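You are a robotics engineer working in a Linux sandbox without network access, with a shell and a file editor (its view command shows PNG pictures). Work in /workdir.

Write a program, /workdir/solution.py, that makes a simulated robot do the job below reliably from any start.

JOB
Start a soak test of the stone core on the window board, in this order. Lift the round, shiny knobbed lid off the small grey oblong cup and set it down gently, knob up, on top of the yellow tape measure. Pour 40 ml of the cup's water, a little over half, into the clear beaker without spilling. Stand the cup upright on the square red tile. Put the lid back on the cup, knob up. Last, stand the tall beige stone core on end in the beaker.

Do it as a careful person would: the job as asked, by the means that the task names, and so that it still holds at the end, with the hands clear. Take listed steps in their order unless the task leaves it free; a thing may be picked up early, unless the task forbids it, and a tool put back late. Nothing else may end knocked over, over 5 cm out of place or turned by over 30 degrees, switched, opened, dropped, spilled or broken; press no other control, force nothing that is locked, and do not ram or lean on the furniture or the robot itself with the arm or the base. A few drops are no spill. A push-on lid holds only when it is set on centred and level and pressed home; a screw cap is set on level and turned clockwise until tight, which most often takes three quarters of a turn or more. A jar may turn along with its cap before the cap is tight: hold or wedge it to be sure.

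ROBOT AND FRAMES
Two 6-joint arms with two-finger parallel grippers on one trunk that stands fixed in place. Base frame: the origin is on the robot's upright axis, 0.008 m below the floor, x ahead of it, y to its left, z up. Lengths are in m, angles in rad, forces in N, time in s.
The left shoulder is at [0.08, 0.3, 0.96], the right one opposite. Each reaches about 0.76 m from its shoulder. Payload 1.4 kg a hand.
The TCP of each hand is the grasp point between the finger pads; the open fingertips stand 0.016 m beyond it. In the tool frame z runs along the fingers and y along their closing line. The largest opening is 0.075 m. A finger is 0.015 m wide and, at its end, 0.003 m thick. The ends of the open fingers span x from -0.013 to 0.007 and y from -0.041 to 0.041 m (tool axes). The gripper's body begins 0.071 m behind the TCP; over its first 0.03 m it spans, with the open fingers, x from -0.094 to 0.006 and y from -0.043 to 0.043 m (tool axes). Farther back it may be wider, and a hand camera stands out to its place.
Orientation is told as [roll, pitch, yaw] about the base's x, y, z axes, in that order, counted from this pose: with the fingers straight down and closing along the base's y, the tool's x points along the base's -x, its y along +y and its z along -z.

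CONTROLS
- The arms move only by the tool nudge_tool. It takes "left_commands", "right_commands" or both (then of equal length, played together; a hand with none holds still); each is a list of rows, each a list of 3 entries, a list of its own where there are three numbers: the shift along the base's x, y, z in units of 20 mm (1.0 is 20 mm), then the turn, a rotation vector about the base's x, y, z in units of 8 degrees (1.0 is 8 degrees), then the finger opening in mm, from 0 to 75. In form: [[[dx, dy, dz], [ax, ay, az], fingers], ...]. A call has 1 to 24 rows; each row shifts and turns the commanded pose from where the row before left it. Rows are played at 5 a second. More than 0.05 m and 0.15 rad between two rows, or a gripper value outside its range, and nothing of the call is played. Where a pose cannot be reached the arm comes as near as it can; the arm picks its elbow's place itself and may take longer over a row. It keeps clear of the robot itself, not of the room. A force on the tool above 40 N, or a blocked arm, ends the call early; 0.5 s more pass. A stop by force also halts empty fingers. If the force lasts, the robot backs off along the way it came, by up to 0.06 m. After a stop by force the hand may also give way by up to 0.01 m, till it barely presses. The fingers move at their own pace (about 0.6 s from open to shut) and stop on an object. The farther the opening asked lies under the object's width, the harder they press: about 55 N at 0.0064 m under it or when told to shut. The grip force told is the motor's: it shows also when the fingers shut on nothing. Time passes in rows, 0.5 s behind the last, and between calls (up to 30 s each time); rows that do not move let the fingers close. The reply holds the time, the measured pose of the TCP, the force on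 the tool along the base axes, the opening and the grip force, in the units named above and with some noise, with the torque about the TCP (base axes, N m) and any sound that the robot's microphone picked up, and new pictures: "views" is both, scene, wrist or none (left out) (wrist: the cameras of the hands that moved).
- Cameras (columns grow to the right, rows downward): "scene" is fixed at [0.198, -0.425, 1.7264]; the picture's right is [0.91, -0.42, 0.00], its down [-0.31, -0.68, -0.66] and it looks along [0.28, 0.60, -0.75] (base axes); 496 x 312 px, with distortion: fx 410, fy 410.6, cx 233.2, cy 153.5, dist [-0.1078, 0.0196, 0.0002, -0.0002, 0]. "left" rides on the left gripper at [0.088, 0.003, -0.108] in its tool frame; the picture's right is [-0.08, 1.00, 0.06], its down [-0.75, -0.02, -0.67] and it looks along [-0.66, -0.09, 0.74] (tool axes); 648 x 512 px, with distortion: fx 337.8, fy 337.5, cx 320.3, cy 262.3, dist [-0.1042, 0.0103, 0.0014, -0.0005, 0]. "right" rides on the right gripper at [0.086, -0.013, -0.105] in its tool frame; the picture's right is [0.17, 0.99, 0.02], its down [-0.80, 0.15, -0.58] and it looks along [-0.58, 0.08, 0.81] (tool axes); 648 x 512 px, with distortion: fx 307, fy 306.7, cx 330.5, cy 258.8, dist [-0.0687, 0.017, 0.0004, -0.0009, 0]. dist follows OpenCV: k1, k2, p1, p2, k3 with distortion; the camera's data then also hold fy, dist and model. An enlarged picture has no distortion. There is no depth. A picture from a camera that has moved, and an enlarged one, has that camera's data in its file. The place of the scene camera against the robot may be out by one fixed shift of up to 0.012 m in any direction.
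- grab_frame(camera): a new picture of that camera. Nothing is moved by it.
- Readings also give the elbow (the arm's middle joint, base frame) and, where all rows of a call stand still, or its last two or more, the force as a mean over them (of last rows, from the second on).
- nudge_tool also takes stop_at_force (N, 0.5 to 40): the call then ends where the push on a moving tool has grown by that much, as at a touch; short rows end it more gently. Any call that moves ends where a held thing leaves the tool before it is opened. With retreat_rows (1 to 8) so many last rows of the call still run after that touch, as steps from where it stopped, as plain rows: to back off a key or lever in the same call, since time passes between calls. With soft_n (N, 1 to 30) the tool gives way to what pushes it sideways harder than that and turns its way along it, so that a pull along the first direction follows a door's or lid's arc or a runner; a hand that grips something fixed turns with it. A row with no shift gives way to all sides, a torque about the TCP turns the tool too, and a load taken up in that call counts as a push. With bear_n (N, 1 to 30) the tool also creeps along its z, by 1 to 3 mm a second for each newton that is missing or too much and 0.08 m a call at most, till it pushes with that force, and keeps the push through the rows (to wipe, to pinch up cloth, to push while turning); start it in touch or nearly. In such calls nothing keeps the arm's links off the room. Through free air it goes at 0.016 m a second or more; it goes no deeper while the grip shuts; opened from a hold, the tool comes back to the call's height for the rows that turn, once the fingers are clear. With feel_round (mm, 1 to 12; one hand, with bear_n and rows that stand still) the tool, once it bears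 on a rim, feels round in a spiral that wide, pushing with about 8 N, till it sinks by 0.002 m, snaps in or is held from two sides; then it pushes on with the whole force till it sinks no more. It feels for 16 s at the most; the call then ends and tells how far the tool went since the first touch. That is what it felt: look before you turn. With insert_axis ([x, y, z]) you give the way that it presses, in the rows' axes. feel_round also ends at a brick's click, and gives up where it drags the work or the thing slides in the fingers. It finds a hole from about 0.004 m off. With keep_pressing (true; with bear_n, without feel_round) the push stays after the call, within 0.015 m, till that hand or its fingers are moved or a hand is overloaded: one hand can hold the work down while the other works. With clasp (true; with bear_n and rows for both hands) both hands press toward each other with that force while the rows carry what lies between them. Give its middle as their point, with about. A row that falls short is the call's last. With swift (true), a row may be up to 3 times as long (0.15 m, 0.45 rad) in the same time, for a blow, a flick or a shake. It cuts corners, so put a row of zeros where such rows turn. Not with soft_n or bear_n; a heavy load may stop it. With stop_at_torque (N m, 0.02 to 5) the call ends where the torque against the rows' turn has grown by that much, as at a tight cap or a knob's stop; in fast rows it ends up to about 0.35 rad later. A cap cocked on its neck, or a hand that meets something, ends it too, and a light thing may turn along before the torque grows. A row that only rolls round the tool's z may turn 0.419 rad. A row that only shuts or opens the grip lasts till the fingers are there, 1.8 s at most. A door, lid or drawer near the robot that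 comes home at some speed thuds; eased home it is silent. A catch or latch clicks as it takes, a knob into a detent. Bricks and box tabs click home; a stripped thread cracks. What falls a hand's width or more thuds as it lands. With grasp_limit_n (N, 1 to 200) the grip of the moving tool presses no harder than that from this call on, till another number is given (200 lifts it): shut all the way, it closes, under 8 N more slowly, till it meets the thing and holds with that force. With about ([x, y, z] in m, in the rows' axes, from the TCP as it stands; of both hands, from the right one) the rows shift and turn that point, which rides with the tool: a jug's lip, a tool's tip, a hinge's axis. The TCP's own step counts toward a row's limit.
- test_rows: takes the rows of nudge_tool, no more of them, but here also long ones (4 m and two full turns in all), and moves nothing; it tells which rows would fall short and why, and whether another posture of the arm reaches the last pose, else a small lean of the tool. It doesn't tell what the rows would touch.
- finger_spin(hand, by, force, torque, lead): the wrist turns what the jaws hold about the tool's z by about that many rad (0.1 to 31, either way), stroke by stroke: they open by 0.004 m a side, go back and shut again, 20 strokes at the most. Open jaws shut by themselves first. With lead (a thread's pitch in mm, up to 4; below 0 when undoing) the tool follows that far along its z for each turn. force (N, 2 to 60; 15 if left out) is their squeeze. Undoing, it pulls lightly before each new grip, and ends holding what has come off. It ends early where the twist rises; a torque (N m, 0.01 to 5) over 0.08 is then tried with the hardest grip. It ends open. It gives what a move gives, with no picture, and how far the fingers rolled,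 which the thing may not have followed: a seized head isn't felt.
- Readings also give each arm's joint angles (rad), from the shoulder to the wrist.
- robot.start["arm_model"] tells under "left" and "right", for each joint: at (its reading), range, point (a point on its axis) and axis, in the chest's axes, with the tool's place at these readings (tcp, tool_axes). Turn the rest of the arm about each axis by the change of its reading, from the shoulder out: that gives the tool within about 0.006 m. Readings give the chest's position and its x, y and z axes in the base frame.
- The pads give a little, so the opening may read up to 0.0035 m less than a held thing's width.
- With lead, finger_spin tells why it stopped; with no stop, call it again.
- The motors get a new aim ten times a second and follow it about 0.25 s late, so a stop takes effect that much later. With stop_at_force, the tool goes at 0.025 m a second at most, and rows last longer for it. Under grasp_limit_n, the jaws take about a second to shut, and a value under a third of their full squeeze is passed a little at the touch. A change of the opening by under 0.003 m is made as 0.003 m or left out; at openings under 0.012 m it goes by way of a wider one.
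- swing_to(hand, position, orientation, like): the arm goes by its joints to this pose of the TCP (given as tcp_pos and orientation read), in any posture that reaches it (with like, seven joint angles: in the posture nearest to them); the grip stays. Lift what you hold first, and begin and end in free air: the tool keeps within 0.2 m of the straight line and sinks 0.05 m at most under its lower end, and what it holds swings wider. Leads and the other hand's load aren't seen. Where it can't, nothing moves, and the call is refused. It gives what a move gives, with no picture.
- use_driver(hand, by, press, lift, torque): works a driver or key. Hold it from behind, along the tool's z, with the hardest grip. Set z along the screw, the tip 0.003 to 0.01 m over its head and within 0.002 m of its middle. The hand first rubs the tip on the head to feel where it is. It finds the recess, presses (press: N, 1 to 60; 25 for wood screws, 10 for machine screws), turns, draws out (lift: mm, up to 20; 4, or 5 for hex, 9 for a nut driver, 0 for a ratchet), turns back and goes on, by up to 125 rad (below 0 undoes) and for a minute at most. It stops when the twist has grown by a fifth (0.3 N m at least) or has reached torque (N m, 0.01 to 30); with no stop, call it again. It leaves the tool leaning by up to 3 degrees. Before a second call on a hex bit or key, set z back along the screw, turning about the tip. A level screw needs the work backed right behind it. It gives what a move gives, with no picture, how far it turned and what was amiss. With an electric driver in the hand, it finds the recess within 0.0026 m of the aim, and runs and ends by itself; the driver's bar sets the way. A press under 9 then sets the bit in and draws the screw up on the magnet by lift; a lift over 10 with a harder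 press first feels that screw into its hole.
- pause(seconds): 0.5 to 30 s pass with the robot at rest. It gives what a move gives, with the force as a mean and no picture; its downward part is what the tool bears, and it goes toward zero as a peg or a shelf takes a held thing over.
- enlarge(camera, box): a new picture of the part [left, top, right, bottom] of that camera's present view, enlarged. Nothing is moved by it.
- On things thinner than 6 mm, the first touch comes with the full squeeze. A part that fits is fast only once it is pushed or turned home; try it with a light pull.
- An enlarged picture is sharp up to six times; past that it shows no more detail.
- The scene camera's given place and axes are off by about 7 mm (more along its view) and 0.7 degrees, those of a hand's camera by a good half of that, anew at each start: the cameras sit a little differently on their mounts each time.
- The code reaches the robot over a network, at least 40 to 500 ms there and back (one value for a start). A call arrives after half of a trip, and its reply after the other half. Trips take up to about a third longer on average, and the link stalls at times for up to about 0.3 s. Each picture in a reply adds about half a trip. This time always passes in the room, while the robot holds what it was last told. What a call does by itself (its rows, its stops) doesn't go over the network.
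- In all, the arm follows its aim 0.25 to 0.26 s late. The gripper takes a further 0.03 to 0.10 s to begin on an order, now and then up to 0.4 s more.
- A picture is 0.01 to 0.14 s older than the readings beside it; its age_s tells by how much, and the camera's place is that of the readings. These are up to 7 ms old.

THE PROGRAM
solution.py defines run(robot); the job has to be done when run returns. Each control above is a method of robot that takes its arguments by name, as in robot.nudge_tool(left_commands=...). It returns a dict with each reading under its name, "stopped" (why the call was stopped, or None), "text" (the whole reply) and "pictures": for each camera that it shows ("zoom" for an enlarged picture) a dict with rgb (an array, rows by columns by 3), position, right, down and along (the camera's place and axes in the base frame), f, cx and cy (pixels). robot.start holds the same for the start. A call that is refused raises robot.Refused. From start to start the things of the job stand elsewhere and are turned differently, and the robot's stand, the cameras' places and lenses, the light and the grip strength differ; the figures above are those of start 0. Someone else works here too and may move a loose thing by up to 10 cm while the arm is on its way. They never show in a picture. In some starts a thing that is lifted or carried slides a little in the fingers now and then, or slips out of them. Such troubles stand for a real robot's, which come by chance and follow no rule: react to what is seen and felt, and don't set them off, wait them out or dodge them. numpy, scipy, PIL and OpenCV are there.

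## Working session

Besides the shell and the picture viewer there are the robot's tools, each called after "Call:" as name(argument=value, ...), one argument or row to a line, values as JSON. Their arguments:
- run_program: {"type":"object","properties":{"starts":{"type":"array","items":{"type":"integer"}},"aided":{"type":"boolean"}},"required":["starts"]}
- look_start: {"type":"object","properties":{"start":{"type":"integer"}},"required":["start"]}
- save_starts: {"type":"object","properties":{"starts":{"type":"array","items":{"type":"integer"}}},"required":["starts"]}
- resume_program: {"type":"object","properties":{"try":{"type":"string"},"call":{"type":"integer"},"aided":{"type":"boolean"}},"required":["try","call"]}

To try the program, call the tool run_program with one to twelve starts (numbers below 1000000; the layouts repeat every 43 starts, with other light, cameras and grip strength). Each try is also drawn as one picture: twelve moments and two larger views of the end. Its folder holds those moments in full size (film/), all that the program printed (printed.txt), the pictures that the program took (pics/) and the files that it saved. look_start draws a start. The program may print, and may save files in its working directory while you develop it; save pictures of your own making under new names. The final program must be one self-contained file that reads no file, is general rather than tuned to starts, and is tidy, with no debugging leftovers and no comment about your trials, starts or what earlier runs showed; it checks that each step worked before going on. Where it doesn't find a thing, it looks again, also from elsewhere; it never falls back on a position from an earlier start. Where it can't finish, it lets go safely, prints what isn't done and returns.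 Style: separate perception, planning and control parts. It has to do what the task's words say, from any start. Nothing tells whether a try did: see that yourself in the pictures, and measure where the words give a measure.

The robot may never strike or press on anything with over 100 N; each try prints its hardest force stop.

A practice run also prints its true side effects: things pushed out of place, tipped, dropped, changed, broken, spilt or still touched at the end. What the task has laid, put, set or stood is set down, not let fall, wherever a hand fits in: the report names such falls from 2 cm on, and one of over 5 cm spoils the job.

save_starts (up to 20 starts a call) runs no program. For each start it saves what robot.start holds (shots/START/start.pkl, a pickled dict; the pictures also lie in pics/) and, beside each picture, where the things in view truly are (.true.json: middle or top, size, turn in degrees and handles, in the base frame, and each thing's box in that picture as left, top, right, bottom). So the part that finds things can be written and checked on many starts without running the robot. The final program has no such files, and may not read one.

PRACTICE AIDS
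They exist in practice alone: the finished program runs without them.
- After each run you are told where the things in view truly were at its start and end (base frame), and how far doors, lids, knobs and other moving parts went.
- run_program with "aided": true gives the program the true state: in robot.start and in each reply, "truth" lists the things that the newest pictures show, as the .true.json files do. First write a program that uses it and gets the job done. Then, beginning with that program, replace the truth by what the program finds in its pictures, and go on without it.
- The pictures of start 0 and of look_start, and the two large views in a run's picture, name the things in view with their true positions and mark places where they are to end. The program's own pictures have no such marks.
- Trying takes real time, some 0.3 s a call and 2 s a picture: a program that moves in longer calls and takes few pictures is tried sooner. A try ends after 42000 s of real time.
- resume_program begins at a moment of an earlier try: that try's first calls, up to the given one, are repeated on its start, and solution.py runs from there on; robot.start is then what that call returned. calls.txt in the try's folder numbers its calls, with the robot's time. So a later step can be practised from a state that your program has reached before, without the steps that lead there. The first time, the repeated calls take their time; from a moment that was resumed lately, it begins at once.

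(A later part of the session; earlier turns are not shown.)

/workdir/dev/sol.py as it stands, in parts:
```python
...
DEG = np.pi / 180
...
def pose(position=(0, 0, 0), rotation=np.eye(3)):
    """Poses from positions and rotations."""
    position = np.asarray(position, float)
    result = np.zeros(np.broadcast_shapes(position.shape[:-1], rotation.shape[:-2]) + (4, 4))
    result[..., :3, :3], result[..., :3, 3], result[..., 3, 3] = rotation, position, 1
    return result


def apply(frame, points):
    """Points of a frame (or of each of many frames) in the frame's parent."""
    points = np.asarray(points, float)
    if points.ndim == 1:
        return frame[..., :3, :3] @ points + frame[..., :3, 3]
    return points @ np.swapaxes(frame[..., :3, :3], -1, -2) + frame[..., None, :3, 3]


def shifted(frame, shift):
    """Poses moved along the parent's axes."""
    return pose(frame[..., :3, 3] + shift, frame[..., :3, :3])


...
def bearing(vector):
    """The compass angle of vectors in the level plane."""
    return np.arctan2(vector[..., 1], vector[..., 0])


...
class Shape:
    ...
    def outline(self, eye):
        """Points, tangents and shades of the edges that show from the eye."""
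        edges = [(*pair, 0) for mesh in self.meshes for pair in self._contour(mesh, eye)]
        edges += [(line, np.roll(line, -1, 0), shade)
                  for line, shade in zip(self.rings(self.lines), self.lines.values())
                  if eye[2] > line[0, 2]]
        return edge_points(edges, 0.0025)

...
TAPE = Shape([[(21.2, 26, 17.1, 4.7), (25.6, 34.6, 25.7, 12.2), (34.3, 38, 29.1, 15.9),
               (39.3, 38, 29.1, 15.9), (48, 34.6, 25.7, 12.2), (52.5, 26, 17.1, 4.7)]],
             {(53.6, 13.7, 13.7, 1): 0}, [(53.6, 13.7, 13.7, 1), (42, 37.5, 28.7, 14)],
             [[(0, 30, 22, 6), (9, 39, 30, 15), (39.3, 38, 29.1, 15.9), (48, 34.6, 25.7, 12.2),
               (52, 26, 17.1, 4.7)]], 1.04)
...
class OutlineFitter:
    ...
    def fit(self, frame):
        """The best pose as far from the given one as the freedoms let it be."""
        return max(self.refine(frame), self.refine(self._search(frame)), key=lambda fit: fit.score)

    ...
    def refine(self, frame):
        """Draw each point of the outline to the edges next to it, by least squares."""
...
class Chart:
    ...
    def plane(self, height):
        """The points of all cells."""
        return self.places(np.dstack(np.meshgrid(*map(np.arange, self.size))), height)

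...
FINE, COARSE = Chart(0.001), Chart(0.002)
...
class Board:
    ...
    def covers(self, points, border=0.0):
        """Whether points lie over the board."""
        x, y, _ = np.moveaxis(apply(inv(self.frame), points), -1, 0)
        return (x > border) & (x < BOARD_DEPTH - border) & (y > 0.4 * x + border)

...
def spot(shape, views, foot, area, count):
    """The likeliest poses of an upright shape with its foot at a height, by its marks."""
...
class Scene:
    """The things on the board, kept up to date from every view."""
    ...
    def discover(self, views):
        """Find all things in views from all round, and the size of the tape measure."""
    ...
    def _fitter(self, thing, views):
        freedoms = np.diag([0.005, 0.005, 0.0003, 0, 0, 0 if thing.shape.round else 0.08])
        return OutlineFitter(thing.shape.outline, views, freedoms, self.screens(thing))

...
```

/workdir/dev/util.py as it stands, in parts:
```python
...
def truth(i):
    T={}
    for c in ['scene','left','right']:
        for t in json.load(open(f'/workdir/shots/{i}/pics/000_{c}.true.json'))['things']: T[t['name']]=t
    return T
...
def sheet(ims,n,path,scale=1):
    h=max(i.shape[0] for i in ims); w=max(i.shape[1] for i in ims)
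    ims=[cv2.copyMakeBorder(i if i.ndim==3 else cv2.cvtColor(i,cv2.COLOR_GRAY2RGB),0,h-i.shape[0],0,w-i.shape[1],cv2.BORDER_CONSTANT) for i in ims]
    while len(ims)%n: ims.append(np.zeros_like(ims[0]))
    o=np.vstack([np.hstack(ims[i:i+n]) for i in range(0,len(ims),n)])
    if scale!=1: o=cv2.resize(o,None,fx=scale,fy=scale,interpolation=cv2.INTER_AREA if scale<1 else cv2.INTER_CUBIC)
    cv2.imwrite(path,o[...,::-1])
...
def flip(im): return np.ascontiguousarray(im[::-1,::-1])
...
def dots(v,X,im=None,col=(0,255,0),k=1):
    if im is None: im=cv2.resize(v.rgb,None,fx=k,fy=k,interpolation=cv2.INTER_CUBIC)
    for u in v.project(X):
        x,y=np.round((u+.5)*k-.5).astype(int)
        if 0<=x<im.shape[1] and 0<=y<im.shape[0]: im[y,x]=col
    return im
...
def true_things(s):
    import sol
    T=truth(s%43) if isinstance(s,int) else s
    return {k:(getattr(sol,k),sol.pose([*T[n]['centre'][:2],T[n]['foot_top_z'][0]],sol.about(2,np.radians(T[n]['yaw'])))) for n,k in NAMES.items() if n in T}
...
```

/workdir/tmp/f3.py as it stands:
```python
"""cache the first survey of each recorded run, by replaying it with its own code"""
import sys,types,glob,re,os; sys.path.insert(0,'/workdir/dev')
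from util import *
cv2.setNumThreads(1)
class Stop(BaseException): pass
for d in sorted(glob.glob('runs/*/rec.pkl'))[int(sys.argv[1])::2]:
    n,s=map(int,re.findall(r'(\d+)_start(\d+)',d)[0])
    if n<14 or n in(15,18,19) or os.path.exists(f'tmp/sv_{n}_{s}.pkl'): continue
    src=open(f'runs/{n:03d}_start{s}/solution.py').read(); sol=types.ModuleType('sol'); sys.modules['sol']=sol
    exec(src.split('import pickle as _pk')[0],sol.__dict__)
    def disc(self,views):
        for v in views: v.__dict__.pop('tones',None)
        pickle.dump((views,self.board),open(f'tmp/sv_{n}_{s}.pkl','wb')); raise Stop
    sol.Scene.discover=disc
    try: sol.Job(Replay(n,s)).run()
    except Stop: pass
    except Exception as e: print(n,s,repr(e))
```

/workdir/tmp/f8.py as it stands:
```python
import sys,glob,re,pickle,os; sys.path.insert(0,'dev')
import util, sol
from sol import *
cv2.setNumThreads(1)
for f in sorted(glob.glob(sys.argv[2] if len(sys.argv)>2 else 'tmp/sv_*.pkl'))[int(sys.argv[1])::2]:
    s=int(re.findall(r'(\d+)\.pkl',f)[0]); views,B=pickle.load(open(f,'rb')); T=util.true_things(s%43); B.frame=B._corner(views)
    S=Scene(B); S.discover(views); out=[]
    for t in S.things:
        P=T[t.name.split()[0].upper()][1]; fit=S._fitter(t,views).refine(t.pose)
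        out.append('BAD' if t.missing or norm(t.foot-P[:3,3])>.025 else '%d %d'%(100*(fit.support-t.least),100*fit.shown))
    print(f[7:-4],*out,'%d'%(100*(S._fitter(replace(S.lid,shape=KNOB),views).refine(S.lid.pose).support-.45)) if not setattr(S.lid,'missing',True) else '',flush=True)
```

```bash
cd /workdir && export OMP_NUM_THREADS=1; (python3 tmp/s1.py 26 "[172,173,176,178,179,180,182,183]"; python3 tmp/f3.py 0) > tmp/o0.txt 2>&1 & (python3 tmp/s1.py 25 "[113,181,197,199,174,175,177]"; python3 tmp/f3.py 1) > tmp/o1.txt 2>&1; wait; cat tmp/o0.txt tmp/o1.txt | tr '\n' ';'; echo; python3 tmp/f8.py 0 'tmp/sv_2[56]*' > tmp/o0.txt & python3 tmp/f8.py 1 'tmp/sv_2[56]*' > tmp/o1.txt; wait; cat tmp/o0.txt tmp/o1.txt; grep -o "?[a-z]* [0-9]*/[0-9]* \[[^]]*\]" runs/02[0-6]*/trace.txt | grep -v "start94\|start66\|start203\|start173" | sed 's/runs.//; s/.trace.txt//'
```

```text
172 163 40;173 68 20;176 129 35;178 207 51;179 142 38;180 155 40;182 164 41;183 199 48;Trouble: the right arm stopped: a pose was out of reach;Trouble: the right arm stopped: a pose was out of reach;Trouble: the right arm stopped: a pose was out of reach;Trouble: the right arm stopped: a pose was out of reach;Trouble: the right arm stopped: a pose was out of reach;Trouble: the right arm stopped: a pose was out of reach;Trouble: the right arm stopped: a pose was out of reach;Trouble: the right arm stopped: a pose was out of reach;NOT done: find the things;NOT done: set the lid on the tape measure;NOT done: pour 40 ml into the beaker and stand the cup on the tile;NOT done: put the lid back on the cup;NOT done: stand the core in the beaker;NOT done: check that all still stands in its place;113 127 35;181 132 35;197 134 35;199 125 35;174 126 35;175 172 45;177 163 40;
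25_113 22 100 35 72 29 100 24 100 41 100 13 97 36
25_175 24 100 33 77 33 100 20 100 41 100 12 100 36
25_181 20 100 36 80 32 100 23 100 40 100 13 100 28
25_199 21 100 33 80 27 100 23 100 39 100 12 100 28
26_172 19 100 35 77 31 100 21 100 37 100 12 100 24
26_176 17 100 39 79 34 100 24 100 36 100 12 100 36
26_179 16 86 26 66 22 100 23 100 31 100 12 100 27
26_182 12 100 36 79 BAD 21 80 31 100 13 100 22
25_174 20 100 35 80 29 100 26 100 38 100 12 100 25
25_177 15 100 24 80 28 100 20 100 28 100 11 94 20
25_197 23 100 38 79 28 100 22 100 40 100 12 100 28
25_203 22 100 36 80 33 100 20 100 41 100 13 100 32
26_173 20 100 36 81 30 100 21 85 43 100 14 100 25
26_178 22 100 26 79 16 100 16 78 29 100 14 100 19
26_180 25 100 37 79 32 100 20 100 43 100 13 100 40
26_183 18 100 8 71 21 100 13 84 27 86 12 100 24
021_start62:?core 54/42 [-0.1 -0.4  0.1]
023_start89:?beak 52/21 [-1.9 -8.5 -0.8]
023_start97:?lid 80/37 [2.9 1.5 0.5]
024_start109:?tile 83/62 [11.8 -3.7 -0.9]
024_start113:?core 100/45 [ 1.4 -6.7  0.1]
024_start113:?core 89/32 [-4.2  1.5 -0. ]
024_start113:?core 50/40 [-0.3  0.5 -0.2]
024_start113:?core 79/34 [-1.3 -1.4  0.1]
024_start113:?core 53/34 [-2.4  1.9 -0.1]
024_start113:?core 57/41 [-2.3 -5.4  0. ]
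024_start113:?core 58/36 [-1.1  0.5  0.3]
024_start113:?core 59/43 [ 5.2 -7.  -0.2]
024_start113:?core 64/40 [-2.7 -3.1  0. ]
024_start113:?core 62/43 [-5.4  4.7 -0.7]
024_start113:?core 83/39 [-1.5 -5.5  0.2]
024_start113:?core 60/44 [-2.5 -4.2  0.3]
024_start113:?core 100/45 [ 1.4 -6.7  0.1]
024_start113:?core 89/32 [-4.2  1.5 -0. ]
024_start113:?core 50/40 [-0.3  0.5 -0.2]
024_start113:?core 79/34 [-1.3 -1.4  0.1]
024_start113:?core 53/34 [-2.4  1.9 -0.1]
024_start113:?core 57/41 [-2.3 -5.4  0. ]
024_start113:?core 58/36 [-1.1  0.5  0.3]
024_start113:?core 59/43 [ 5.2 -7.  -0.2]
024_start113:?core 64/40 [-2.7 -3.1  0. ]
024_start113:?core 62/43 [-5.4  4.7 -0.7]
024_start113:?core 83/39 [-1.5 -5.5  0.2]
024_start113:?core 60/44 [-2.5 -4.2  0.3]
024_start113:?core 100/37 [-5.2 -0.5  1.3]
024_start113:?core 91/29 [5.2 4.5 0.4]
024_start113:?core 51/43 [-0.   4.   0.1]
024_start113:?core 52/61 [0.7 5.3 0.1]
024_start113:?core 66/55 [ 3.4  3.5 -0.2]
024_start113:?core 98/33 [1.4 0.5 1. ]
024_start113:?core 68/50 [-4.6  1.1  0. ]
024_start113:?core 73/35 [ 2.1 -1.1  0.5]
024_start113:?core 84/36 [-6.9 -5.8  0.2]
024_start113:?core 74/44 [ 5.3 -2.1  0.1]
024_start113:?core 69/56 [ 6.3 -1.7 -0.1]
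024_start113:?core 79/59 [-9.2 -0.7  1.8]
024_start113:?core 74/36 [-6.5 -3.3  0. ]
024_start113:?core 64/48 [ 5.8  4.  -0.2]
024_start113:?core 72/39 [-2.9 -6.4 -0.3]
024_start113:?core 66/48 [-2.   3.4 -0.2]
024_start113:?core 57/62 [ 1.   4.  -0.3]
024_start113:?core 71/34 [-4.2  0.   0.5]
024_start113:?core 70/36 [-2.7  2.3 -0.2]
024_start113:?core 68/49 [-0.8 -0.5 -0.1]
024_start113:?core 79/38 [ 1.2 -5.4 -0.2]
024_start113:?core 95/49 [ 1.  -1.4 -0. ]
024_start113:?core 100/53 [ 9.2 -2.3 -0.6]
024_start113:?core 100/54 [ 1.1  1.2 -0.3]
024_start113:?core 100/38 [ 1.  -0.5  0.1]
024_start113:?core 100/29 [ 0.9  2.1 -0.1]
024_start113:?core 60/50 [18.   3.6  0.2]
024_start113:?core 61/31 [-8.9 -1.1 -0.3]
024_start113:?core 61/25 [-0.1  0.9  0.3]
024_start113:?core 60/41 [-2.6  4.4  0.2]
024_start113:?core 100/32 [-0.8 -6.  -0. ]
024_start113:?core 100/34 [-6.  -7.4  0.3]
024_start113:?core 100/33 [4.8 9.5 0. ]
024_start113:?core 100/44 [4.  2.6 0.4]
024_start113:?core 100/28 [ 5.8 -0.7 -0.2]
024_start113:?core 100/30 [-0.9 -0.4  0.6]
024_start113:?core 63/43 [ 9.8 -1.6  0. ]
024_start113:?core 100/34 [ 5.9 13.   0.2]
024_start113:?core 94/36 [-3.9 -0.8  0.4]
024_start113:?core 100/52 [ 0.5 -4.3  0.1]
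024_start113:?core 100/33 [14.7  9.1 -0.1]
024_start113:?core 100/31 [-2.2 -8.8  0.2]
024_start113:?core 100/32 [-0.5 -5.1  0.2]
024_start113:?core 91/33 [-3.2 -7.8 -0.1]
024_start113:?core 100/43 [-3.5 -7.6  0.1]
024_start113:?core 100/48 [-12.7  -4.8  -0. ]
024_start113:?core 100/32 [-1.   3.3  0.1]
024_start113:?core 100/48 [-5.2 -6.4 -0.1]
024_start113:?core 100/42 [11.2  5.9 -0.4]
024_start113:?core 80/48 [-5.9 -0.1  0.3]
024_start113:?core 100/49 [11.8  4.9 -0.3]
024_start113:?core 81/50 [ 5.7 -0.5 -0.1]
024_start113:?core 100/43 [ 3.2 -2.9 -0. ]
024_start113:?core 100/65 [-1.9  4.2  0.3]
024_start113:?core 100/56 [ 3.5 11.8 -0.5]
024_start113:?core 100/57 [ 3.7  2.7 -0.1]
024_start113:?core 100/53 [ 1.6 -0.4 -0. ]
024_start113:?core 100/59 [8.5 4.9 0.5]
024_start113:?core 100/66 [  4.8 -10.3  -0.2]
024_start113:?core 100/64 [-4.7 -1.2 -0.3]
024_start113:?core 26/31 [ 3.6 -5.   0.1]
024_start113:?core 25/5 [-4.9 -3.5  0.2]
024_start113:?core 28/10 [-2.6  4.4  0.1]
024_start113:?core 35/28 [ 0.8 21.8 -0.4]
024_start113:?core 25/29 [-4.8 -1.5 -0. ]
024_start113:?core 37/25 [-4.5  1.   0. ]
024_start113:?core 94/29 [ 5.3 -6.7  0.1]
024_start113:?core 59/37 [1.7 0.1 0.2]
024_start113:?core 47/41 [-7.5  4.4  0.2]
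024_start113:?core 62/37 [-3.5 -3.  -0.6]
024_start113:?core 77/31 [-10.6   2.8  -0.7]
024_start113:?core 95/32 [-2.3 -4.6 -0.2]
024_start113:?core 61/42 [2.4 2.  0.1]
024_start113:?core 100/42 [-12.6  -2.9   0.2]
024_start113:?core 89/37 [10.3 -4.3  0.4]
024_start113:?core 47/41 [-10.1   3.7  -0.7]
024_start113:?core 100/41 [ 0.2 -4.9  0.1]
024_start113:?core 100/38 [-3.5 -2.1  0. ]
024_start113:?core 94/29 [ 5.3 -6.7  0.1]
024_start113:?core 59/37 [1.7 0.1 0.2]
024_start113:?core 47/41 [-7.5  4.4  0.2]
024_start113:?core 62/37 [-3.5 -3.  -0.6]
024_start113:?core 77/31 [-10.6   2.8  -0.7]
024_start113:?core 95/32 [-2.3 -4.6 -0.2]
024_start113:?core 61/42 [2.4 2.  0.1]
024_start113:?core 100/42 [-12.6  -2.9   0.2]
024_start113:?core 89/37 [10.3 -4.3  0.4]
024_start113:?core 47/41 [-10.1   3.7  -0.7]
024_start113:?core 100/41 [ 0.2 -4.9  0.1]
024_start113:?core 100/38 [-3.5 -2.1  0. ]
024_start113:?core 48/24 [0.4 0.7 0.2]
024_start113:?core 48/15 [-0.5  2.5 -0. ]
024_start113:?core 68/45 [-11.3   1.4  -0.4]
024_start113:?core 100/39 [ 6.4 -5.9  0.1]
024_start113:?core 42/54 [ 2.8 -1.   0. ]
024_start113:?core 61/56 [-5.4  3.2  0. ]
024_start113:?core 69/49 [-0.3 -0.6  0.1]
024_start113:?core 64/50 [ 1.2 -1.5 -0.1]
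024_start113:?core 60/40 [-0.5 -5.2  0.3]
024_start113:?core 68/45 [-0.5  2.2 -0. ]
024_start113:?core 68/51 [ 4.3  1.8 -0.3]
024_start113:?core 74/45 [-5.9  2.6  0.3]
024_start113:?core 68/46 [ 3.4 -1.2 -0.2]
024_start113:?core 68/45 [-9.5 -2.5  0.1]
024_start113:?core 64/30 [ 8.5  7.7 -0.2]
024_start113:?core 76/46 [-2.8  1.   0.3]
024_start113:?core 66/28 [-9.2 -1.3 -0.4]
024_start113:?core 70/28 [ 1.1 -6.5  0.2]
024_start113:?core 67/37 [-0.2  2.   0.4]
024_start113:?core 59/32 [10.8 -5.1  0.2]
024_start113:?core 75/40 [ 0.5 -0.1 -0.3]
024_start113:?core 74/43 [0.9 0.8 0.4]
024_start113:?core 62/43 [ 3.2 -1.  -0.5]
024_start113:?core 61/35 [-3.1 -1.   0.1]
024_start113:?core 100/26 [ 0.2 -3.  -0.4]
024_start113:?core 52/37 [-0.7 -1.8  0.4]
024_start113:?core 69/34 [12.2  4.3 -0.2]
024_start113:?core 100/32 [12.2  1.7 -0.1]
024_start113:?core 61/52 [-3.5  3.1 -0. ]
024_start113:?core 100/22 [ 10.7 -12.3   0.1]
024_start113:?core 60/30 [-3.1  1.   0.4]
024_start113:?core 60/21 [5.4 3.2 0.3]
024_start113:?core 100/38 [4.  2.5 0.2]
024_start113:?core 100/34 [13.2 -4.   0.1]
024_start113:?core 100/22 [ 6.9 -5.1  0.1]
024_start113:?core 100/22 [ 3.1  2.2 -0.3]
024_start113:?core 100/34 [ 9.7 -0.4 -0.1]
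024_start113:?core 45/35 [-9.   1.1  0.1]
024_start113:?core 83/40 [-2.7 -8.8  0.2]
024_start113:?core 100/16 [ 0.6 -6.5  0. ]
024_start113:?core 100/48 [ 4.2 -0.3 -0. ]
024_start113:?core 100/40 [-0.2  0.9  0.2]
024_start113:?core 100/35 [ 7.1 -0.5 -0.1]
024_start113:?core 100/36 [6.3 2.5 0.1]
024_start113:?core 100/47 [-0.4 -6.  -0.2]
024_start113:?core 100/46 [-2.9  5.2  0.4]
024_start113:?core 100/47 [-0.8 -1.6 -0.1]
024_start113:?core 100/48 [-9.3 -8.1 -0.2]
024_start113:?core 100/45 [11.2  6.   0.1]
024_start113:?core 80/49 [-7.9 -0.4 -0.1]
024_start113:?core 100/49 [ 7.4  0.5 -0.2]
024_start113:?core 80/55 [ 0.3 -1.1 -0. ]
024_start113:?core 100/45 [ 3.2  1.  -0.1]
024_start113:?core 100/48 [-1.   0.5 -0. ]
024_start113:?core 100/61 [-1.1 -1.  -0.2]
024_start113:?core 100/49 [ 2.6 -0.5  0.2]
024_start113:?core 100/50 [13.9  0.2  0.2]
024_start113:?core 100/44 [2.2 7.7 0. ]
024_start113:?core 100/54 [-4.7 -1.1  0.2]
024_start113:?core 100/49 [13.1  7.1  0.2]
024_start113:?core 21/56 [-2.5 -3.3  0.2]
024_start113:?core 24/49 [-9.8 10.7 -0.1]
024_start113:?core 22/10 [-1.1  4.  -0.1]
024_start113:?core 30/50 [-5.5 16.6  0. ]
024_start113:?core 22/69 [-0.4  3.4  0.1]
024_start113:?core 22/10 [-5.8  1.7  0.2]
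024_start113:?core 23/16 [-3.2  4.8  0.2]
024_start113:?core 21/32 [  0.9 -12.5  -0. ]
024_start113:?core 23/24 [-0.9  2.4  0.2]
024_start113:?core 27/12 [-1.7  5.1  0. ]
024_start113:?core 94/33 [ 8.9 -4.5  0. ]
024_start113:?core 96/33 [ 2.9 11.8  0. ]
024_start113:?core 60/35 [-2.6 -5.5  0.2]
024_start113:?core 46/41 [-6.7  5.1  0.6]
024_start113:?core 94/29 [-0.5  0.2 -0. ]
024_start113:?core 52/38 [-3.3  0.8 -0.1]
024_start113:?core 64/41 [ 0.8 -2.8 -0.5]
024_start113:?core 100/43 [-0.7 -4.2  0.6]
024_start113:?core 91/37 [-2.  -5.1  0.3]
024_start113:?core 100/41 [-8.6 -4.4 -0.1]
024_start113:?core 51/42 [-1.9 -1.   0.4]
024_start113:?core 100/40 [-13.3  -2.8   0.2]
024_start113:?core 94/33 [ 8.9 -4.5  0. ]
024_start113:?core 96/33 [ 2.9 11.8  0. ]
024_start113:?core 60/35 [-2.6 -5.5  0.2]
024_start113:?core 46/41 [-6.7  5.1  0.6]
024_start113:?core 94/29 [-0.5  0.2 -0. ]
024_start113:?core 52/38 [-3.3  0.8 -0.1]
024_start113:?core 64/41 [ 0.8 -2.8 -0.5]
024_start113:?core 100/43 [-0.7 -4.2  0.6]
024_start113:?core 91/37 [-2.  -5.1  0.3]
024_start113:?core 100/41 [-8.6 -4.4 -0.1]
024_start113:?core 51/42 [-1.9 -1.   0.4]
024_start113:?core 100/40 [-13.3  -2.8   0.2]
024_start113:?core 62/24 [9.1 1.6 0. ]
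024_start113:?core 41/59 [-0.5 -2.1 -0. ]
024_start113:?core 76/23 [-9.7 -0.6  0.2]
024_start113:?core 89/30 [ 5.6 -0.3  0.1]
024_start113:?core 58/46 [-7.   3.5 -0.1]
024_start113:?core 69/46 [-0.9 -0.9  0. ]
024_start113:?core 63/50 [ 1.6 -1.5 -0.1]
024_start113:?core 63/43 [-4.4 -9.5  0.1]
024_start113:?core 100/42 [ 6.3  0.8 -0.3]
024_start113:?core 67/43 [-1.1  1.3  0.2]
024_start113:?core 62/31 [-4.5 -3.6 -0. ]
024_start113:?core 71/56 [-3.   1.1  0.1]
024_start113:?core 100/37 [-1.7  1.  -0.1]
024_start113:?core 67/40 [-6.9 12.8  0.3]
024_start113:?core 65/34 [4.3 6.5 0.3]
024_start113:?core 83/37 [-7.8 -5.8 -0. ]
024_start113:?core 74/48 [3.4 1.3 0.3]
024_start113:?core 67/49 [-9.2 -0.3  0.5]
024_start113:?core 93/36 [ 2.1  3.  -0.5]
024_start113:?core 79/39 [ 0.  -2.5 -0.4]
024_start113:?core 58/45 [ 6.2 -2.1  0.6]
024_start113:?core 74/39 [1.8 0.8 0.3]
024_start113:?core 62/42 [-0.  -2.2 -0.5]
024_start113:?core 58/24 [-0.7 -1.   0. ]
024_start113:?core 55/45 [-3.5 -2.8  0.1]
024_start113:?core 100/24 [ 7.   0.8 -0.2]
024_start113:?core 100/40 [11.7  1.1 -0.2]
024_start113:?core 67/33 [8.9 3.5 0.4]
024_start113:?core 61/43 [-4.5 -0.5 -0.1]
024_start113:?core 100/29 [ 10.6 -12.7  -0. ]
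024_start113:?core 61/36 [-7.   0.4  0.8]
024_start113:?core 100/26 [-5.8 -0.2  0.1]
024_start113:?core 67/31 [-1.6  0.5  0.2]
024_start113:?core 100/29 [-3.7  2.3  0.2]
024_start113:?core 100/38 [  9.5 -11.1  -0.3]
024_start113:?core 100/34 [-0.1 -2.8  0.1]
024_start113:?core 79/43 [-2.6 -1.8 -0.1]
024_start113:?core 47/59 [-10.1   1.2  -0.2]
024_start113:?core 65/37 [-3.2 -1.5  0.1]
024_start113:?core 100/38 [9.1 3.1 0.3]
024_start113:?core 100/45 [5.2 2.1 0.1]
024_start113:?core 100/38 [ 3.9 12.8  0.3]
024_start113:?core 100/34 [ 7.9  0.5 -0.3]
024_start113:?core 100/37 [14.3  2.1 -0.3]
024_start113:?core 100/39 [-2.1 -6.9  0.1]
024_start113:?core 100/40 [-2.9  5.5  0.4]
024_start113:?core 100/41 [-0.9 -1.3  0. ]
024_start113:?core 100/41 [-9.4 -7.5 -0.2]
024_start113:?core 100/38 [-1.2  0.  -0.2]
024_start113:?core 78/52 [-11.2  -2.1   0.3]
024_start113:?core 100/47 [ 2.6  0.3 -0.2]
024_start113:?core 100/55 [ 7.  -0.4 -0.4]
024_start113:?core 79/49 [-3.   0.4  0.2]
024_start113:?core 100/56 [ 2.   1.7 -0. ]
024_start113:?core 100/56 [-1.1  0.3 -0.1]
024_start113:?core 100/55 [9.5 5.3 0.3]
024_start113:?core 100/55 [1.1 7.8 0. ]
024_start113:?core 100/43 [1.5 0.7 0.2]
024_start113:?core 100/61 [ 6.4 13.1  0. ]
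024_start113:?core 100/57 [19.8  5.1 -0.5]
024_start113:?core 20/30 [1.7 3.8 0. ]
024_start113:?core 21/39 [0.9 3.4 0. ]
024_start113:?core 23/34 [ 0.6  7.3 -0.1]
024_start113:?core 30/25 [-13.   18.4   0.1]
024_start113:?core 23/37 [-2.4  0.9 -0.1]
024_start113:?core 23/20 [-8.5  1.4 -0.1]
024_start113:?core 22/7 [0.6 1.7 0. ]
024_start113:?core 21/37 [4.5 1.8 0. ]
024_start113:?core 21/35 [ -2.9 -10.    0. ]
024_start113:?core 25/47 [-7.9  1.  -0.1]
024_start113:?core 71/39 [ 9.7 -4.8 -0.3]
024_start113:?core 100/34 [-7.5 -1.8  0.4]
024_start113:?core 70/33 [ 5.1 -3.2 -0.2]
024_start113:?core 53/46 [9.3 6.4 0.2]
024_start113:?core 80/37 [1.9 7.3 0.3]
024_start113:?core 91/33 [7.6 6.5 0.2]
024_start113:?core 85/35 [ 3.8 -0.9 -0.1]
024_start113:?core 95/38 [ 8.1 -0.9  0.2]
024_start113:?core 100/38 [0.6 4.8 0.4]
024_start113:?core 100/38 [-1.4  2.8 -0.8]
024_start113:?core 87/30 [10.9  7.8  0.7]
024_start113:?core 100/37 [-0.1 -2.9  0.6]
024_start113:?core 71/39 [ 9.7 -4.8 -0.3]
024_start113:?core 100/34 [-7.5 -1.8  0.4]
024_start113:?core 70/33 [ 5.1 -3.2 -0.2]
024_start113:?core 53/46 [9.3 6.4 0.2]
024_start113:?core 80/37 [1.9 7.3 0.3]
024_start113:?core 91/33 [7.6 6.5 0.2]
024_start113:?core 85/35 [ 3.8 -0.9 -0.1]
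024_start113:?core 95/38 [ 8.1 -0.9  0.2]
024_start113:?core 100/38 [0.6 4.8 0.4]
024_start113:?core 100/38 [-1.4  2.8 -0.8]
024_start113:?core 87/30 [10.9  7.8  0.7]
024_start113:?core 100/37 [-0.1 -2.9  0.6]
024_start113:?core 82/39 [ 3.4 -4.1  0.1]
024_start113:?core 64/46 [ -1.1 -10.4  -0.1]
024_start113:?core 78/31 [-11.9  -3.   -0. ]
024_start113:?core 51/45 [-3.9 -2.   0.1]
024_start113:?core 47/34 [-1.3 -3.7 -0. ]
024_start113:?core 72/54 [-5.8 -1.4  0. ]
024_start113:?core 61/30 [ 5.9  2.8 -0.1]
024_start113:?core 73/8 [12.7 -2.4  0.3]
024_start113:?core 57/44 [-9.8  5.4  0. ]
024_start113:?core 65/44 [-0.  -3.4  0. ]
024_start113:?core 60/35 [3.5 2.1 0.1]
< truncated lines 335-393 >
...00/41 [-5.  -9.  -0.7]
024_start113:?core 100/44 [-0.2  1.   0. ]
024_start113:?core 93/36 [-1.4  0.2 -0.2]
024_start113:?core 100/41 [ 1.6 -5.6 -0.4]
024_start113:?core 86/38 [-2.4 -3.3 -0.5]
024_start113:?core 60/35 [-3.3 -4.8 -0.2]
024_start113:?core 46/39 [0.3 4.4 0.1]
024_start113:?core 62/47 [-3.6  5.6  0.6]
024_start113:?core 53/45 [-0.9 -0.7  0.1]
024_start113:?core 90/34 [10.8  2.  -0. ]
024_start113:?core 100/32 [-2.9 -3.5  0.1]
024_start113:?core 47/39 [0.8 0.8 0.4]
024_start113:?core 100/41 [-5.  -9.  -0.7]
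024_start113:?core 100/44 [-0.2  1.   0. ]
024_start113:?core 93/36 [-1.4  0.2 -0.2]
024_start113:?core 55/39 [-7.4  2.2  0.2]
024_start113:?core 62/53 [-3.4 13.5  0.1]
024_start113:?core 55/53 [-15.2  -1.7  -0.7]
024_start113:?core 95/29 [1.8 1.2 0.3]
024_start113:?core 93/34 [-3.1  6.3  1.4]
024_start113:?core 82/42 [7.4 4.6 0.5]
024_start113:?core 65/46 [-2.5  3.6 -0.3]
024_start113:?core 83/74 [6.8 6.2 1.5]
024_start113:?core 80/36 [ 4.9 -0.3 -0.5]
024_start113:?core 77/40 [13.3  1.2  0.1]
024_start113:?core 85/52 [-15.7  -0.6   1.3]
024_start113:?core 83/64 [-4.7  0.3  1.4]
024_start113:?core 100/38 [-6.   4.3  0.1]
024_start113:?core 71/37 [-4.1  1.2  0.2]
024_start113:?core 56/54 [-12.   -0.8  -0.6]
024_start113:?core 74/26 [-6.2 -2.1 -0.4]
024_start113:?core 100/36 [-0.8  1.   0.7]
024_start113:?core 68/54 [-2.7  5.9 -0.9]
024_start113:?core 71/52 [2.1 0.1 0.1]
024_start113:?core 71/43 [-3.6 -4.  -0. ]
024_start113:?core 100/53 [-10.2   1.1  -1.2]
024_start113:?core 78/48 [-0.7 -1.  -0.7]
024_start113:?core 100/48 [ 7.6 -0.1 -0.4]
024_start113:?core 100/52 [ 3.7 -1.7 -0.8]
024_start113:?core 59/49 [15.2  5.3 -0.2]
024_start113:?core 55/49 [-9.4 -5.5 -0.4]
024_start113:?core 100/25 [ 0.6 -7.6  0.1]
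024_start113:?core 61/27 [-7.3  3.3 -0.2]
024_start113:?core 100/26 [ 4.8 -2.   0.3]
024_start113:?core 61/23 [-6.6  2.1 -0.1]
024_start113:?core 100/31 [14.   0.2  0.5]
024_start113:?core 61/26 [ 7.   2.5 -0.1]
024_start113:?core 100/31 [ 6.3  5.6 -0.1]
024_start113:?core 100/36 [  8.  -10.6   0.1]
024_start113:?core 100/41 [-1.3 -0.3  0.1]
024_start113:?core 100/27 [10.2  2.5  0.3]
024_start113:?core 67/33 [4.2 5.2 0.1]
024_start113:?core 47/55 [-11.3   1.6  -0.3]
024_start113:?core 87/38 [3.3 9.2 0.1]
024_start113:?core 100/40 [11.5  7.8  0.2]
024_start113:?core 100/41 [3.7 6.9 0. ]
024_start113:?core 94/35 [0.3 6.3 0.2]
024_start113:?core 100/37 [ 6.3 -0.2 -0.3]
024_start113:?core 100/46 [-2.  -6.3 -0.1]
024_start113:?core 100/42 [12.7  1.3 -0.4]
024_start113:?core 100/60 [-3.8  5.3  0.3]
024_start113:?core 100/61 [ 4.6 -2.6  0.6]
024_start113:?core 100/59 [-10.4  -8.3   0. ]
024_start113:?core 85/52 [-7.7  0.6 -0.2]
024_start113:?core 100/54 [4.5 1.5 0. ]
024_start113:?core 100/42 [ 0.1 -0.3 -0.1]
024_start113:?core 100/58 [-2.3 -2.1 -0.1]
024_start113:?core 84/53 [ 5.2  0.2 -0.1]
024_start113:?core 100/47 [ 4.2  1.5 -0.3]
024_start113:?core 100/61 [2.8 2.1 0.3]
024_start113:?core 100/57 [-1.   1.4 -0.1]
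024_start113:?core 100/60 [ 3.7  8.7 -0.5]
024_start113:?core 100/61 [17.7  3.5  0.2]
024_start113:?core 100/54 [ 1.1 -0.9  0.3]
024_start113:?core 100/64 [-1.2 -4.6  0.2]
024_start113:?core 21/36 [-1.9 -5.6 -0. ]
024_start113:?core 25/0 [-3.3  1.3  0.1]
024_start113:?core 22/34 [3.2 2.8 0. ]
024_start113:?core 29/46 [-15.2  11.8   0.1]
024_start113:?core 23/24 [-2.7  3.1 -0. ]
024_start113:?core 23/41 [-1.9  1.8  0.1]
024_start113:?core 23/7 [-1.9  4.6  0.2]
024_start113:?core 23/15 [-3.8  0.3 -0. ]
024_start113:?core 22/62 [ 5.2 -8.  -0.2]
024_start113:?core 26/39 [-7.6  1.5 -0. ]
024_start113:?core 93/29 [ 1.9 -4.4  0.7]
024_start113:?core 86/34 [-6.6 -1.3  0. ]
024_start113:?core 61/45 [ 6.5 -6.7 -0.1]
024_start113:?core 100/42 [-2.  -2.2 -0.4]
024_start113:?core 52/41 [ 0.4  5.5 -0.1]
024_start113:?core 60/39 [-2.6 -5.  -0.8]
024_start113:?core 54/44 [-1.7  0.5  0.1]
024_start113:?core 100/35 [-5.  -3.7  0. ]
024_start113:?core 100/40 [-2.5 -4.1  0.5]
024_start113:?core 92/32 [8.3 3.5 0.3]
024_start113:?core 100/32 [-7.2 -4.9  0.1]
024_start113:?core 100/38 [-1.6 -3.9  0.1]
024_start113:?core 93/29 [ 1.9 -4.4  0.7]
024_start113:?core 86/34 [-6.6 -1.3  0. ]
024_start113:?core 61/45 [ 6.5 -6.7 -0.1]
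024_start113:?core 100/42 [-2.  -2.2 -0.4]
024_start113:?core 52/41 [ 0.4  5.5 -0.1]
024_start113:?core 60/39 [-2.6 -5.  -0.8]
024_start113:?core 54/44 [-1.7  0.5  0.1]
024_start113:?core 100/35 [-5.  -3.7  0. ]
024_start113:?core 100/40 [-2.5 -4.1  0.5]
024_start113:?core 92/32 [8.3 3.5 0.3]
024_start113:?core 100/32 [-7.2 -4.9  0.1]
024_start113:?core 100/38 [-1.6 -3.9  0.1]
024_start113:?core 100/28 [ 3.9  1.  -0.7]
024_start113:?core 100/26 [-3.9 -8.1 -0.3]
024_start113:?core 79/44 [ 0.5 -0.  -0.1]
024_start113:?core 65/41 [ 3.8 -0.5 -0.1]
024_start113:?core 87/47 [2.7 0.9 0. ]
024_start113:?core 76/35 [-6.1 -2.4  0.2]
024_start113:?core 68/36 [-4.5  2.8 -0.5]
024_start113:?core 68/51 [-6.9  5.7  0.6]
024_start113:?core 77/55 [ 1.1  3.  -0.3]
024_start113:?core 60/33 [-9.4  1.6 -0.6]
024_start113:?core 72/49 [-3.  -2.6 -0. ]
024_start113:?core 70/55 [-0.1  0.3  0. ]
024_start113:?core 100/27 [-7.3 -3.7  0. ]
024_start113:?core 71/20 [-9.7 -3.   0.1]
024_start113:?core 74/47 [0.5 3.2 0.1]
024_start113:?core 70/29 [ 4.1 -6.8 -0.2]
024_start113:?core 66/19 [2.8 7.9 0.5]
024_start113:?core 69/42 [ 0.2  2.5 -0.4]
024_start113:?core 79/27 [ 1.3  6.  -0.3]
024_start113:?core 94/35 [-1.3  3.1 -0.2]
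024_start113:?core 74/40 [1.2 1.9 0.4]
024_start113:?core 58/37 [ 4.5 -0.6 -0.2]
024_start113:?core 64/38 [-4.6 -1.6 -0.3]
024_start113:?core 61/52 [-4.  -1.5  0.2]
024_start113:?core 100/30 [12.1  5.7  0.2]
024_start113:?core 64/27 [7.4 2.8 0. ]
024_start113:?core 80/45 [ 1.5 -2.9 -0.5]
024_start113:?core 69/51 [ 1.1  3.5 -0.2]
024_start113:?core 100/20 [ 4.  11.   0.1]
024_start113:?core 100/36 [3.4 2.3 0.4]
024_start113:?core 82/54 [7.4 0.1 0.4]
024_start113:?core 82/62 [-0.3  4.7 -0.3]
024_start113:?core 65/68 [10.6 -2.4 -0.4]
024_start113:?core 82/56 [-2.9  2.3  0.2]
024_start113:?core 60/60 [10.6  7.7 -0.1]
024_start113:?core 65/61 [ 0.5 -1.5 -0. ]
024_start113:?core 100/60 [13.7 -9.8  0.7]
024_start113:?core 100/44 [ 3.2 -4.4  0.7]
024_start113:?core 100/66 [-6.  -1.7  0.1]
024_start113:?core 100/65 [-3.2 -4.9  0.5]
024_start113:?core 100/38 [6.4 5.5 0.2]
024_start113:?core 100/42 [-1.6 -2.3  0. ]
024_start113:?core 100/43 [-0.2  3.6  0.1]
024_start113:?core 100/38 [10.6  8.8 -0.5]
024_start113:?core 100/40 [-2.4 -0.8 -0.2]
024_start113:?core 100/45 [-4.  -8.3 -0.1]
024_start113:?core 100/39 [-5.4  6.3 -0.1]
024_start113:?core 100/42 [ 3.1 -4.1  0.3]
024_start113:?core 100/45 [ 9.2  3.3 -0.2]
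024_start113:?core 77/49 [-1.5  2.9  0.4]
024_start113:?core 78/53 [-1.5 -3.2  0.2]
024_start113:?core 100/45 [ 8.8  2.1 -0.2]
024_start113:?core 100/47 [ 9.5  2.6 -0. ]
024_start113:?core 100/48 [-2.6  0.4  0.3]
024_start113:?core 100/60 [ 2.1 -2.4 -0.3]
024_start113:?core 100/62 [-5.8 -5.   0.2]
024_start113:?core 100/47 [-2.5  0.7  0. ]
024_start113:?core 100/53 [12.1 -1.8  0.1]
024_start113:?core 100/56 [ 2.1  0.6 -0.2]
024_start113:?core 100/56 [15.   1.8  0.4]
024_start113:?core 21/4 [1.5 2.4 0. ]
024_start113:?core 20/0 [-3.3  2.9 -0. ]
024_start113:?core 23/17 [0.  2.3 0. ]
024_start113:?core 81/35 [ 2.6 10.5  0.4]
024_start113:?core 91/38 [-3.   1.2 -1. ]
024_start113:?core 60/36 [ 1.4 -1.1  0.4]
024_start113:?core 98/39 [ 0.2 -3.7 -0.3]
024_start113:?core 47/40 [-14.    4.3  -0.2]
024_start113:?core 55/33 [ 2.2  0.9 -0.3]
024_start113:?core 100/40 [-12.9  -2.2  -0.1]
024_start113:?core 61/41 [-5.9  1.6 -0.7]
024_start113:?core 100/44 [-8.8 -5.7 -0.3]
024_start113:?core 100/39 [-2.4 -4.1 -0.6]
024_start113:?core 100/39 [-0.6 -3.9 -0. ]
024_start113:?core 47/48 [-13.9  -5.8   0.3]
024_start113:?core 81/35 [ 2.6 10.5  0.4]
024_start113:?core 91/38 [-3.   1.2 -1. ]
024_start113:?core 60/36 [ 1.4 -1.1  0.4]
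024_start113:?core 98/39 [ 0.2 -3.7 -0.3]
024_start113:?core 47/40 [-14.    4.3  -0.2]
024_start113:?core 55/33 [ 2.2  0.9 -0.3]
024_start113:?core 100/40 [-12.9  -2.2  -0.1]
024_start113:?core 61/41 [-5.9  1.6 -0.7]
024_start113:?core 100/44 [-8.8 -5.7 -0.3]
024_start113:?core 100/39 [-2.4 -4.1 -0.6]
024_start113:?core 100/39 [-0.6 -3.9 -0. ]
024_start113:?core 47/48 [-13.9  -5.8   0.3]
024_start113:?core 57/45 [-2.6  4.4 -0.1]
024_start113:?core 52/38 [2.4 0.2 0.2]
024_start113:?core 75/49 [ 2.7  1.2 -0.3]
024_start113:?core 67/30 [4.2 8.6 0.2]
024_start113:?core 58/50 [ 6.1  5.  -0.3]
024_start113:?core 78/41 [ 5.8  3.6 -0.1]
024_start113:?core 98/30 [0.4 3.  0.6]
024_start113:?core 79/41 [-0.5 -2.9  0.3]
024_start113:?core 85/47 [ 0.2 -3.7 -0.3]
024_start113:?core 85/47 [-16.7  -5.4   1.8]
024_start113:?core 74/53 [11.6 -0.5  0.3]
024_start113:?core 84/50 [-5.4 -2.4  1.6]
024_start113:?core 71/37 [-4.5  1.6  0.3]
024_start113:?core 66/47 [ 3.3  4.1 -0.1]
024_start113:?core 56/57 [-4.4  5.4 -0. ]
024_start113:?core 100/39 [ 2.8  5.  -0.3]
024_start113:?core 70/36 [-2.4 -0.7 -1.1]
024_start113:?core 74/28 [-6.2 -1.8 -0.5]
024_start113:?core 71/52 [ 3.9 -0.   0.4]
024_start113:?core 74/30 [-2.  -2.6 -0.2]
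024_start113:?core 100/34 [-10.8   0.6  -1. ]
024_start113:?core 80/43 [-0.9 -3.9  0. ]
024_start113:?core 100/56 [ 7.4 -0.2 -0.6]
024_start113:?core 100/55 [ 1.7 -2.3  0. ]
024_start113:?core 100/30 [0.9 3.4 0. ]
024_start113:?core 100/36 [-2.2 -2.3  0.2]
024_start113:?core 64/36 [-10.2  -5.3  -0.2]
024_start113:?core 63/49 [-8.8  1.8  0. ]
024_start113:?core 61/25 [-8.2  0.6  0.3]
024_start113:?core 100/29 [8.6 0.3 0.6]
024_start113:?core 100/39 [-2.5  4.7  0.2]
024_start113:?core 100/28 [8.8 4.5 0.4]
024_start113:?core 70/40 [2.5 0.9 0.4]
024_start113:?core 100/30 [10.5 -4.3  0.1]
024_start113:?core 100/24 [5.1 7.9 0.2]
024_start113:?core 100/28 [-0.3  2.1  0.2]
024_start113:?core 100/20 [14.2 12.5 -0.2]
024_start113:?core 48/63 [-5.1  1.7 -0.1]
024_start113:?core 83/38 [3.4 1.9 0.2]
024_start113:?core 100/41 [-4.6 -7.   0.1]
024_start113:?core 100/39 [ 1.9  7.6 -0.2]
024_start113:?core 100/56 [-3.1 -5.4  0. ]
024_start113:?core 100/40 [-4.2  1.   0.2]
024_start113:?core 100/48 [-0.9 -9.7  0.2]
024_start113:?core 100/57 [-3.1 -9.2  0.1]
024_start113:?core 100/57 [-5.   4.8  0.3]
024_start113:?core 100/57 [ 3.5 -2.7  0.3]
024_start113:?core 100/57 [-12.   -9.    0.2]
024_start113:?core 81/55 [-7.4  1.7 -0.3]
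024_start113:?core 100/45 [-0.5 -3.2 -0.3]
024_start113:?core 83/54 [1.4 0.7 0. ]
024_start113:?core 100/51 [ 1.  -0.8  0. ]
024_start113:?core 100/46 [ 1.8  0.7 -0.3]
024_start113:?core 100/51 [3.1 1.5 0.1]
024_start113:?core 100/62 [10.8  5.2  0.5]
024_start113:?core 100/56 [ 6.3 12.   0.1]
024_start113:?core 100/51 [ 2.7 10.4 -0.3]
024_start113:?core 100/49 [ 0.5 -3.3 -0.1]
024_start113:?core 100/60 [-1.4 -3.3 -0.6]
024_start113:?core 100/56 [-0.5 -0.9  0.3]
024_start113:?core 21/21 [-2.2 -1.3 -0. ]
024_start113:?core 27/50 [-1.5  2.7 -0.1]
024_start113:?core 21/30 [-1.9 -3.1 -0.2]
024_start113:?core 23/33 [0.7 1.6 0. ]
024_start113:?core 22/34 [-6.  -2.3 -0.1]
024_start113:?core 31/37 [-8.3 18.4  0.1]
024_start113:?core 23/20 [0.5 2.2 0.1]
024_start113:?core 25/13 [-1.4  2.4 -0. ]
024_start113:?core 25/14 [-10.    2.6  -0.2]
024_start113:?core 27/38 [-3.6 -8.6 -0.2]
024_start113:?core 27/35 [0.  2.2 0.1]
024_start113:?core 57/41 [-0.3  2.1 -0.1]
024_start113:?core 84/35 [5.6 8.1 0.2]
024_start113:?core 51/38 [-0.6 -0.9 -0.2]
024_start113:?core 100/42 [-0.5  0.2 -0. ]
024_start113:?core 100/42 [ 1.4 -5.5 -0. ]
024_start113:?core 90/35 [-3.6  1.1 -0.4]
024_start113:?core 48/43 [0.  2.8 0.1]
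024_start113:?core 100/37 [-14.5  -2.1   0.2]
024_start113:?core 84/36 [11.   1.5 -0.4]
024_start113:?core 100/37 [-10.8  -6.6  -0.2]
024_start113:?core 100/38 [-1.6 -1.6  0.4]
024_start113:?core 100/37 [-2.2 -3.7 -0.1]
024_start113:?core 57/41 [-0.3  2.1 -0.1]
024_start113:?core 84/35 [5.6 8.1 0.2]
024_start113:?core 51/38 [-0.6 -0.9 -0.2]
024_start113:?core 100/42 [-0.5  0.2 -0. ]
024_start113:?core 100/42 [ 1.4 -5.5 -0. ]
024_start113:?core 90/35 [-3.6  1.1 -0.4]
024_start113:?core 48/43 [0.  2.8 0.1]
024_start113:?core 100/37 [-14.5  -2.1   0.2]
024_start113:?core 84/36 [11.   1.5 -0.4]
024_start113:?core 100/37 [-10.8  -6.6  -0.2]
024_start113:?core 100/38 [-1.6 -1.6  0.4]
024_start113:?core 100/37 [-2.2 -3.7 -0.1]
024_start113:?core 100/21 [ 3.5  0.3 -0.5]
024_start113:?core 71/8 [ 8.1 -5.5  0.2]
024_start113:?core 79/41 [ 0.1 -0.3 -0.1]
024_start113:?core 100/22 [ 2.7 -3.5  0.3]
024_start113:?core 77/28 [-5.  -3.7  0.1]
024_start113:?core 43/43 [ 0.5  1.2 -0.1]
024_start113:?core 71/47 [-2.4  4.3 -0.1]
024_start113:?core 75/44 [ 0.5  5.1 -0.2]
024_start113:?core 74/41 [ 4.4 -2.  -0. ]
024_start113:?core 61/35 [-8.6  1.4 -0.2]
024_start113:?core 70/38 [-4.2 -3.3 -0.4]
024_start113:?core 74/55 [-2.2  3.1  0.3]
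024_start113:?core 100/23 [-12.5  -8.3  -0. ]
024_start113:?core 66/27 [ 6.7  3.7 -0.2]
024_start113:?core 70/25 [-3.3 -4.2  0.1]
024_start113:?core 83/42 [ 0.3 -2.6  0.1]
024_start113:?core 69/29 [-8.8 -2.2  0.2]
024_start113:?core 69/38 [-5.5 -6.3 -0.1]
024_start113:?core 77/39 [ 6.5 -2.5 -0.4]
024_start113:?core 92/41 [-1.   4.  -0.4]
024_start113:?core 70/35 [ 6.4 -0.1  0.3]
024_start113:?core 58/43 [6.  0.5 0.1]
024_start113:?core 64/43 [-3.6 -1.  -0.2]
024_start113:?core 58/35 [-3.6 -1.8 -0.2]
024_start113:?core 61/19 [ 4.7 12.  -0.1]
024_start113:?core 73/35 [-5.2  3.4 -0.3]
024_start113:?core 76/41 [ 0.4 -1.9 -0. ]
024_start113:?core 68/57 [ 0.8 -2.6 -0.4]
024_start113:?core 100/32 [6.3 4.1 0.4]
024_start113:?core 100/22 [8.7 5.  0.6]
024_start113:?core 82/52 [ 4.4 -0.4 -0.1]
024_start113:?core 78/67 [-1.2  3.  -0.6]
024_start113:?core 81/56 [-3.6  1.7 -0.4]
024_start113:?core 64/51 [ 9.7  1.3 -0.2]
024_start113:?core 63/64 [ 9.1  1.4 -0.2]
024_start113:?core 61/66 [ 0.5 -1.  -0.8]
024_start113:?core 100/25 [-1.9 -1.7  0.2]
024_start113:?core 100/41 [6.6 5.2 0.1]
024_start113:?core 100/41 [ 2.9  7.7 -0.1]
024_start113:?core 100/50 [-11.6 -10.8   0.2]
024_start113:?core 100/35 [ 5.9 10.2  0.6]
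024_start113:?core 100/37 [-6.3  2.1  0.6]
024_start113:?core 100/42 [ 1.3 -9.9 -0.6]
024_start113:?core 100/37 [-3.  -0.1  0. ]
024_start113:?core 100/41 [ 2.4 -0.   0.1]
024_start113:?core 100/29 [ 1.9  2.4 -0. ]
024_start113:?core 100/44 [5.  7.5 0.4]
024_start113:?core 100/40 [ 2.9 -2.4  0.1]
024_start113:?core 82/27 [-0.   0.3 -0.1]
024_start113:?core 100/40 [ 1.3 -2.7 -0.2]
024_start113:?core 82/44 [ 4.8  2.  -0.1]
024_start113:?core 100/45 [-0.5 -1.  -0.4]
024_start113:?core 100/49 [-1.6 -3.4  0.1]
024_start113:?core 100/52 [-1.1 -0.9  0.3]
024_start113:?core 100/42 [-2.4 -0.7 -0.2]
024_start113:?core 100/59 [ 7.5  5.8 -0. ]
024_start113:?core 100/47 [-0.7 -0.5  0. ]
024_start113:?core 100/60 [ 0.9  5.2 -0.5]
024_start113:?core 100/45 [15.6  1.4  0. ]
024_start113:?core 100/64 [18.7  2.7 -0.4]
024_start113:?core 22/41 [0.9 3.6 0. ]
024_start113:?core 22/22 [0.2 0.9 0. ]
024_start113:?core 24/47 [ 8.1  5.8 -0. ]
026_start178:?lid 54/47 [ 7.2 -2.3 -0. ]
```

```bash
cd /workdir && export OMP_NUM_THREADS=1
cat > tmp/g1.py <<'EOF'
import sys,glob,re,pickle,os; sys.path.insert(0,'dev')
import util, sol
from util import *
from sol import *
views,B=pickle.load(open('tmp/sv_26_182.pkl','rb')); T=util.true_things(182%43)
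S=Scene(B); S.discover(views); P=shifted(T['TAPE'][1],[-.003,-.001,0]); P[2,3]=B.height
t=S.tape; t.shape=TAPE; t.pose=P; fit=S._fitter(t,views).fit(P); print(fit.shown,fit.score,fit.support,fit.pose[:3,3],bearing(fit.pose[:3,0])/DEG,apply(inv(B.frame),P[:3,3]))
area=B.covers(COARSE.plane(B.height),.005)
for f in spot(TAPE,views,B.height,area,8):
    r=S._fitter(t,views).refine(f); print(f[:3,3].round(3),round(bearing(f[:3,0])/DEG),round(r.shown,2),round(r.score,2),round(r.support,2))
print(truth(182%43)['tape measure']['size'])
ims=[]
for v in views:
    p=apply(fit.pose,TAPE.outline(apply(inv(fit.pose),v.eye))[0]); ims.append(flip(dots(v,p)))
sheet(ims,4,'tmp/a.png',.6)
EOF
python3 tmp/g1.py
```

```text
1.0 0.4402050874921682 0.7020626418764887 [0.38420712 0.14575992 0.86950728] 105.98777020537305 [0.05266422 0.41355768 0.        ]
[0.381 0.147 0.874] 105 1.0 0.43 0.63
[0.429 0.389 0.874] 60 1.0 0.15 0.29
[0.309 0.617 0.874] 82 1.0 0.26 0.29
[0.315 0.517 0.874] 23 1.0 0.18 0.37
[0.415 0.507 0.874] 105 1.0 0.14 0.25
[0.323 0.621 0.874] 98 1.0 0.31 0.43
[0.407 0.155 0.874] 23 1.0 0.19 0.35
[0.317 0.485 0.874] 0 1.0 0.2 0.36
[0.079, 0.061, 0.052]
```

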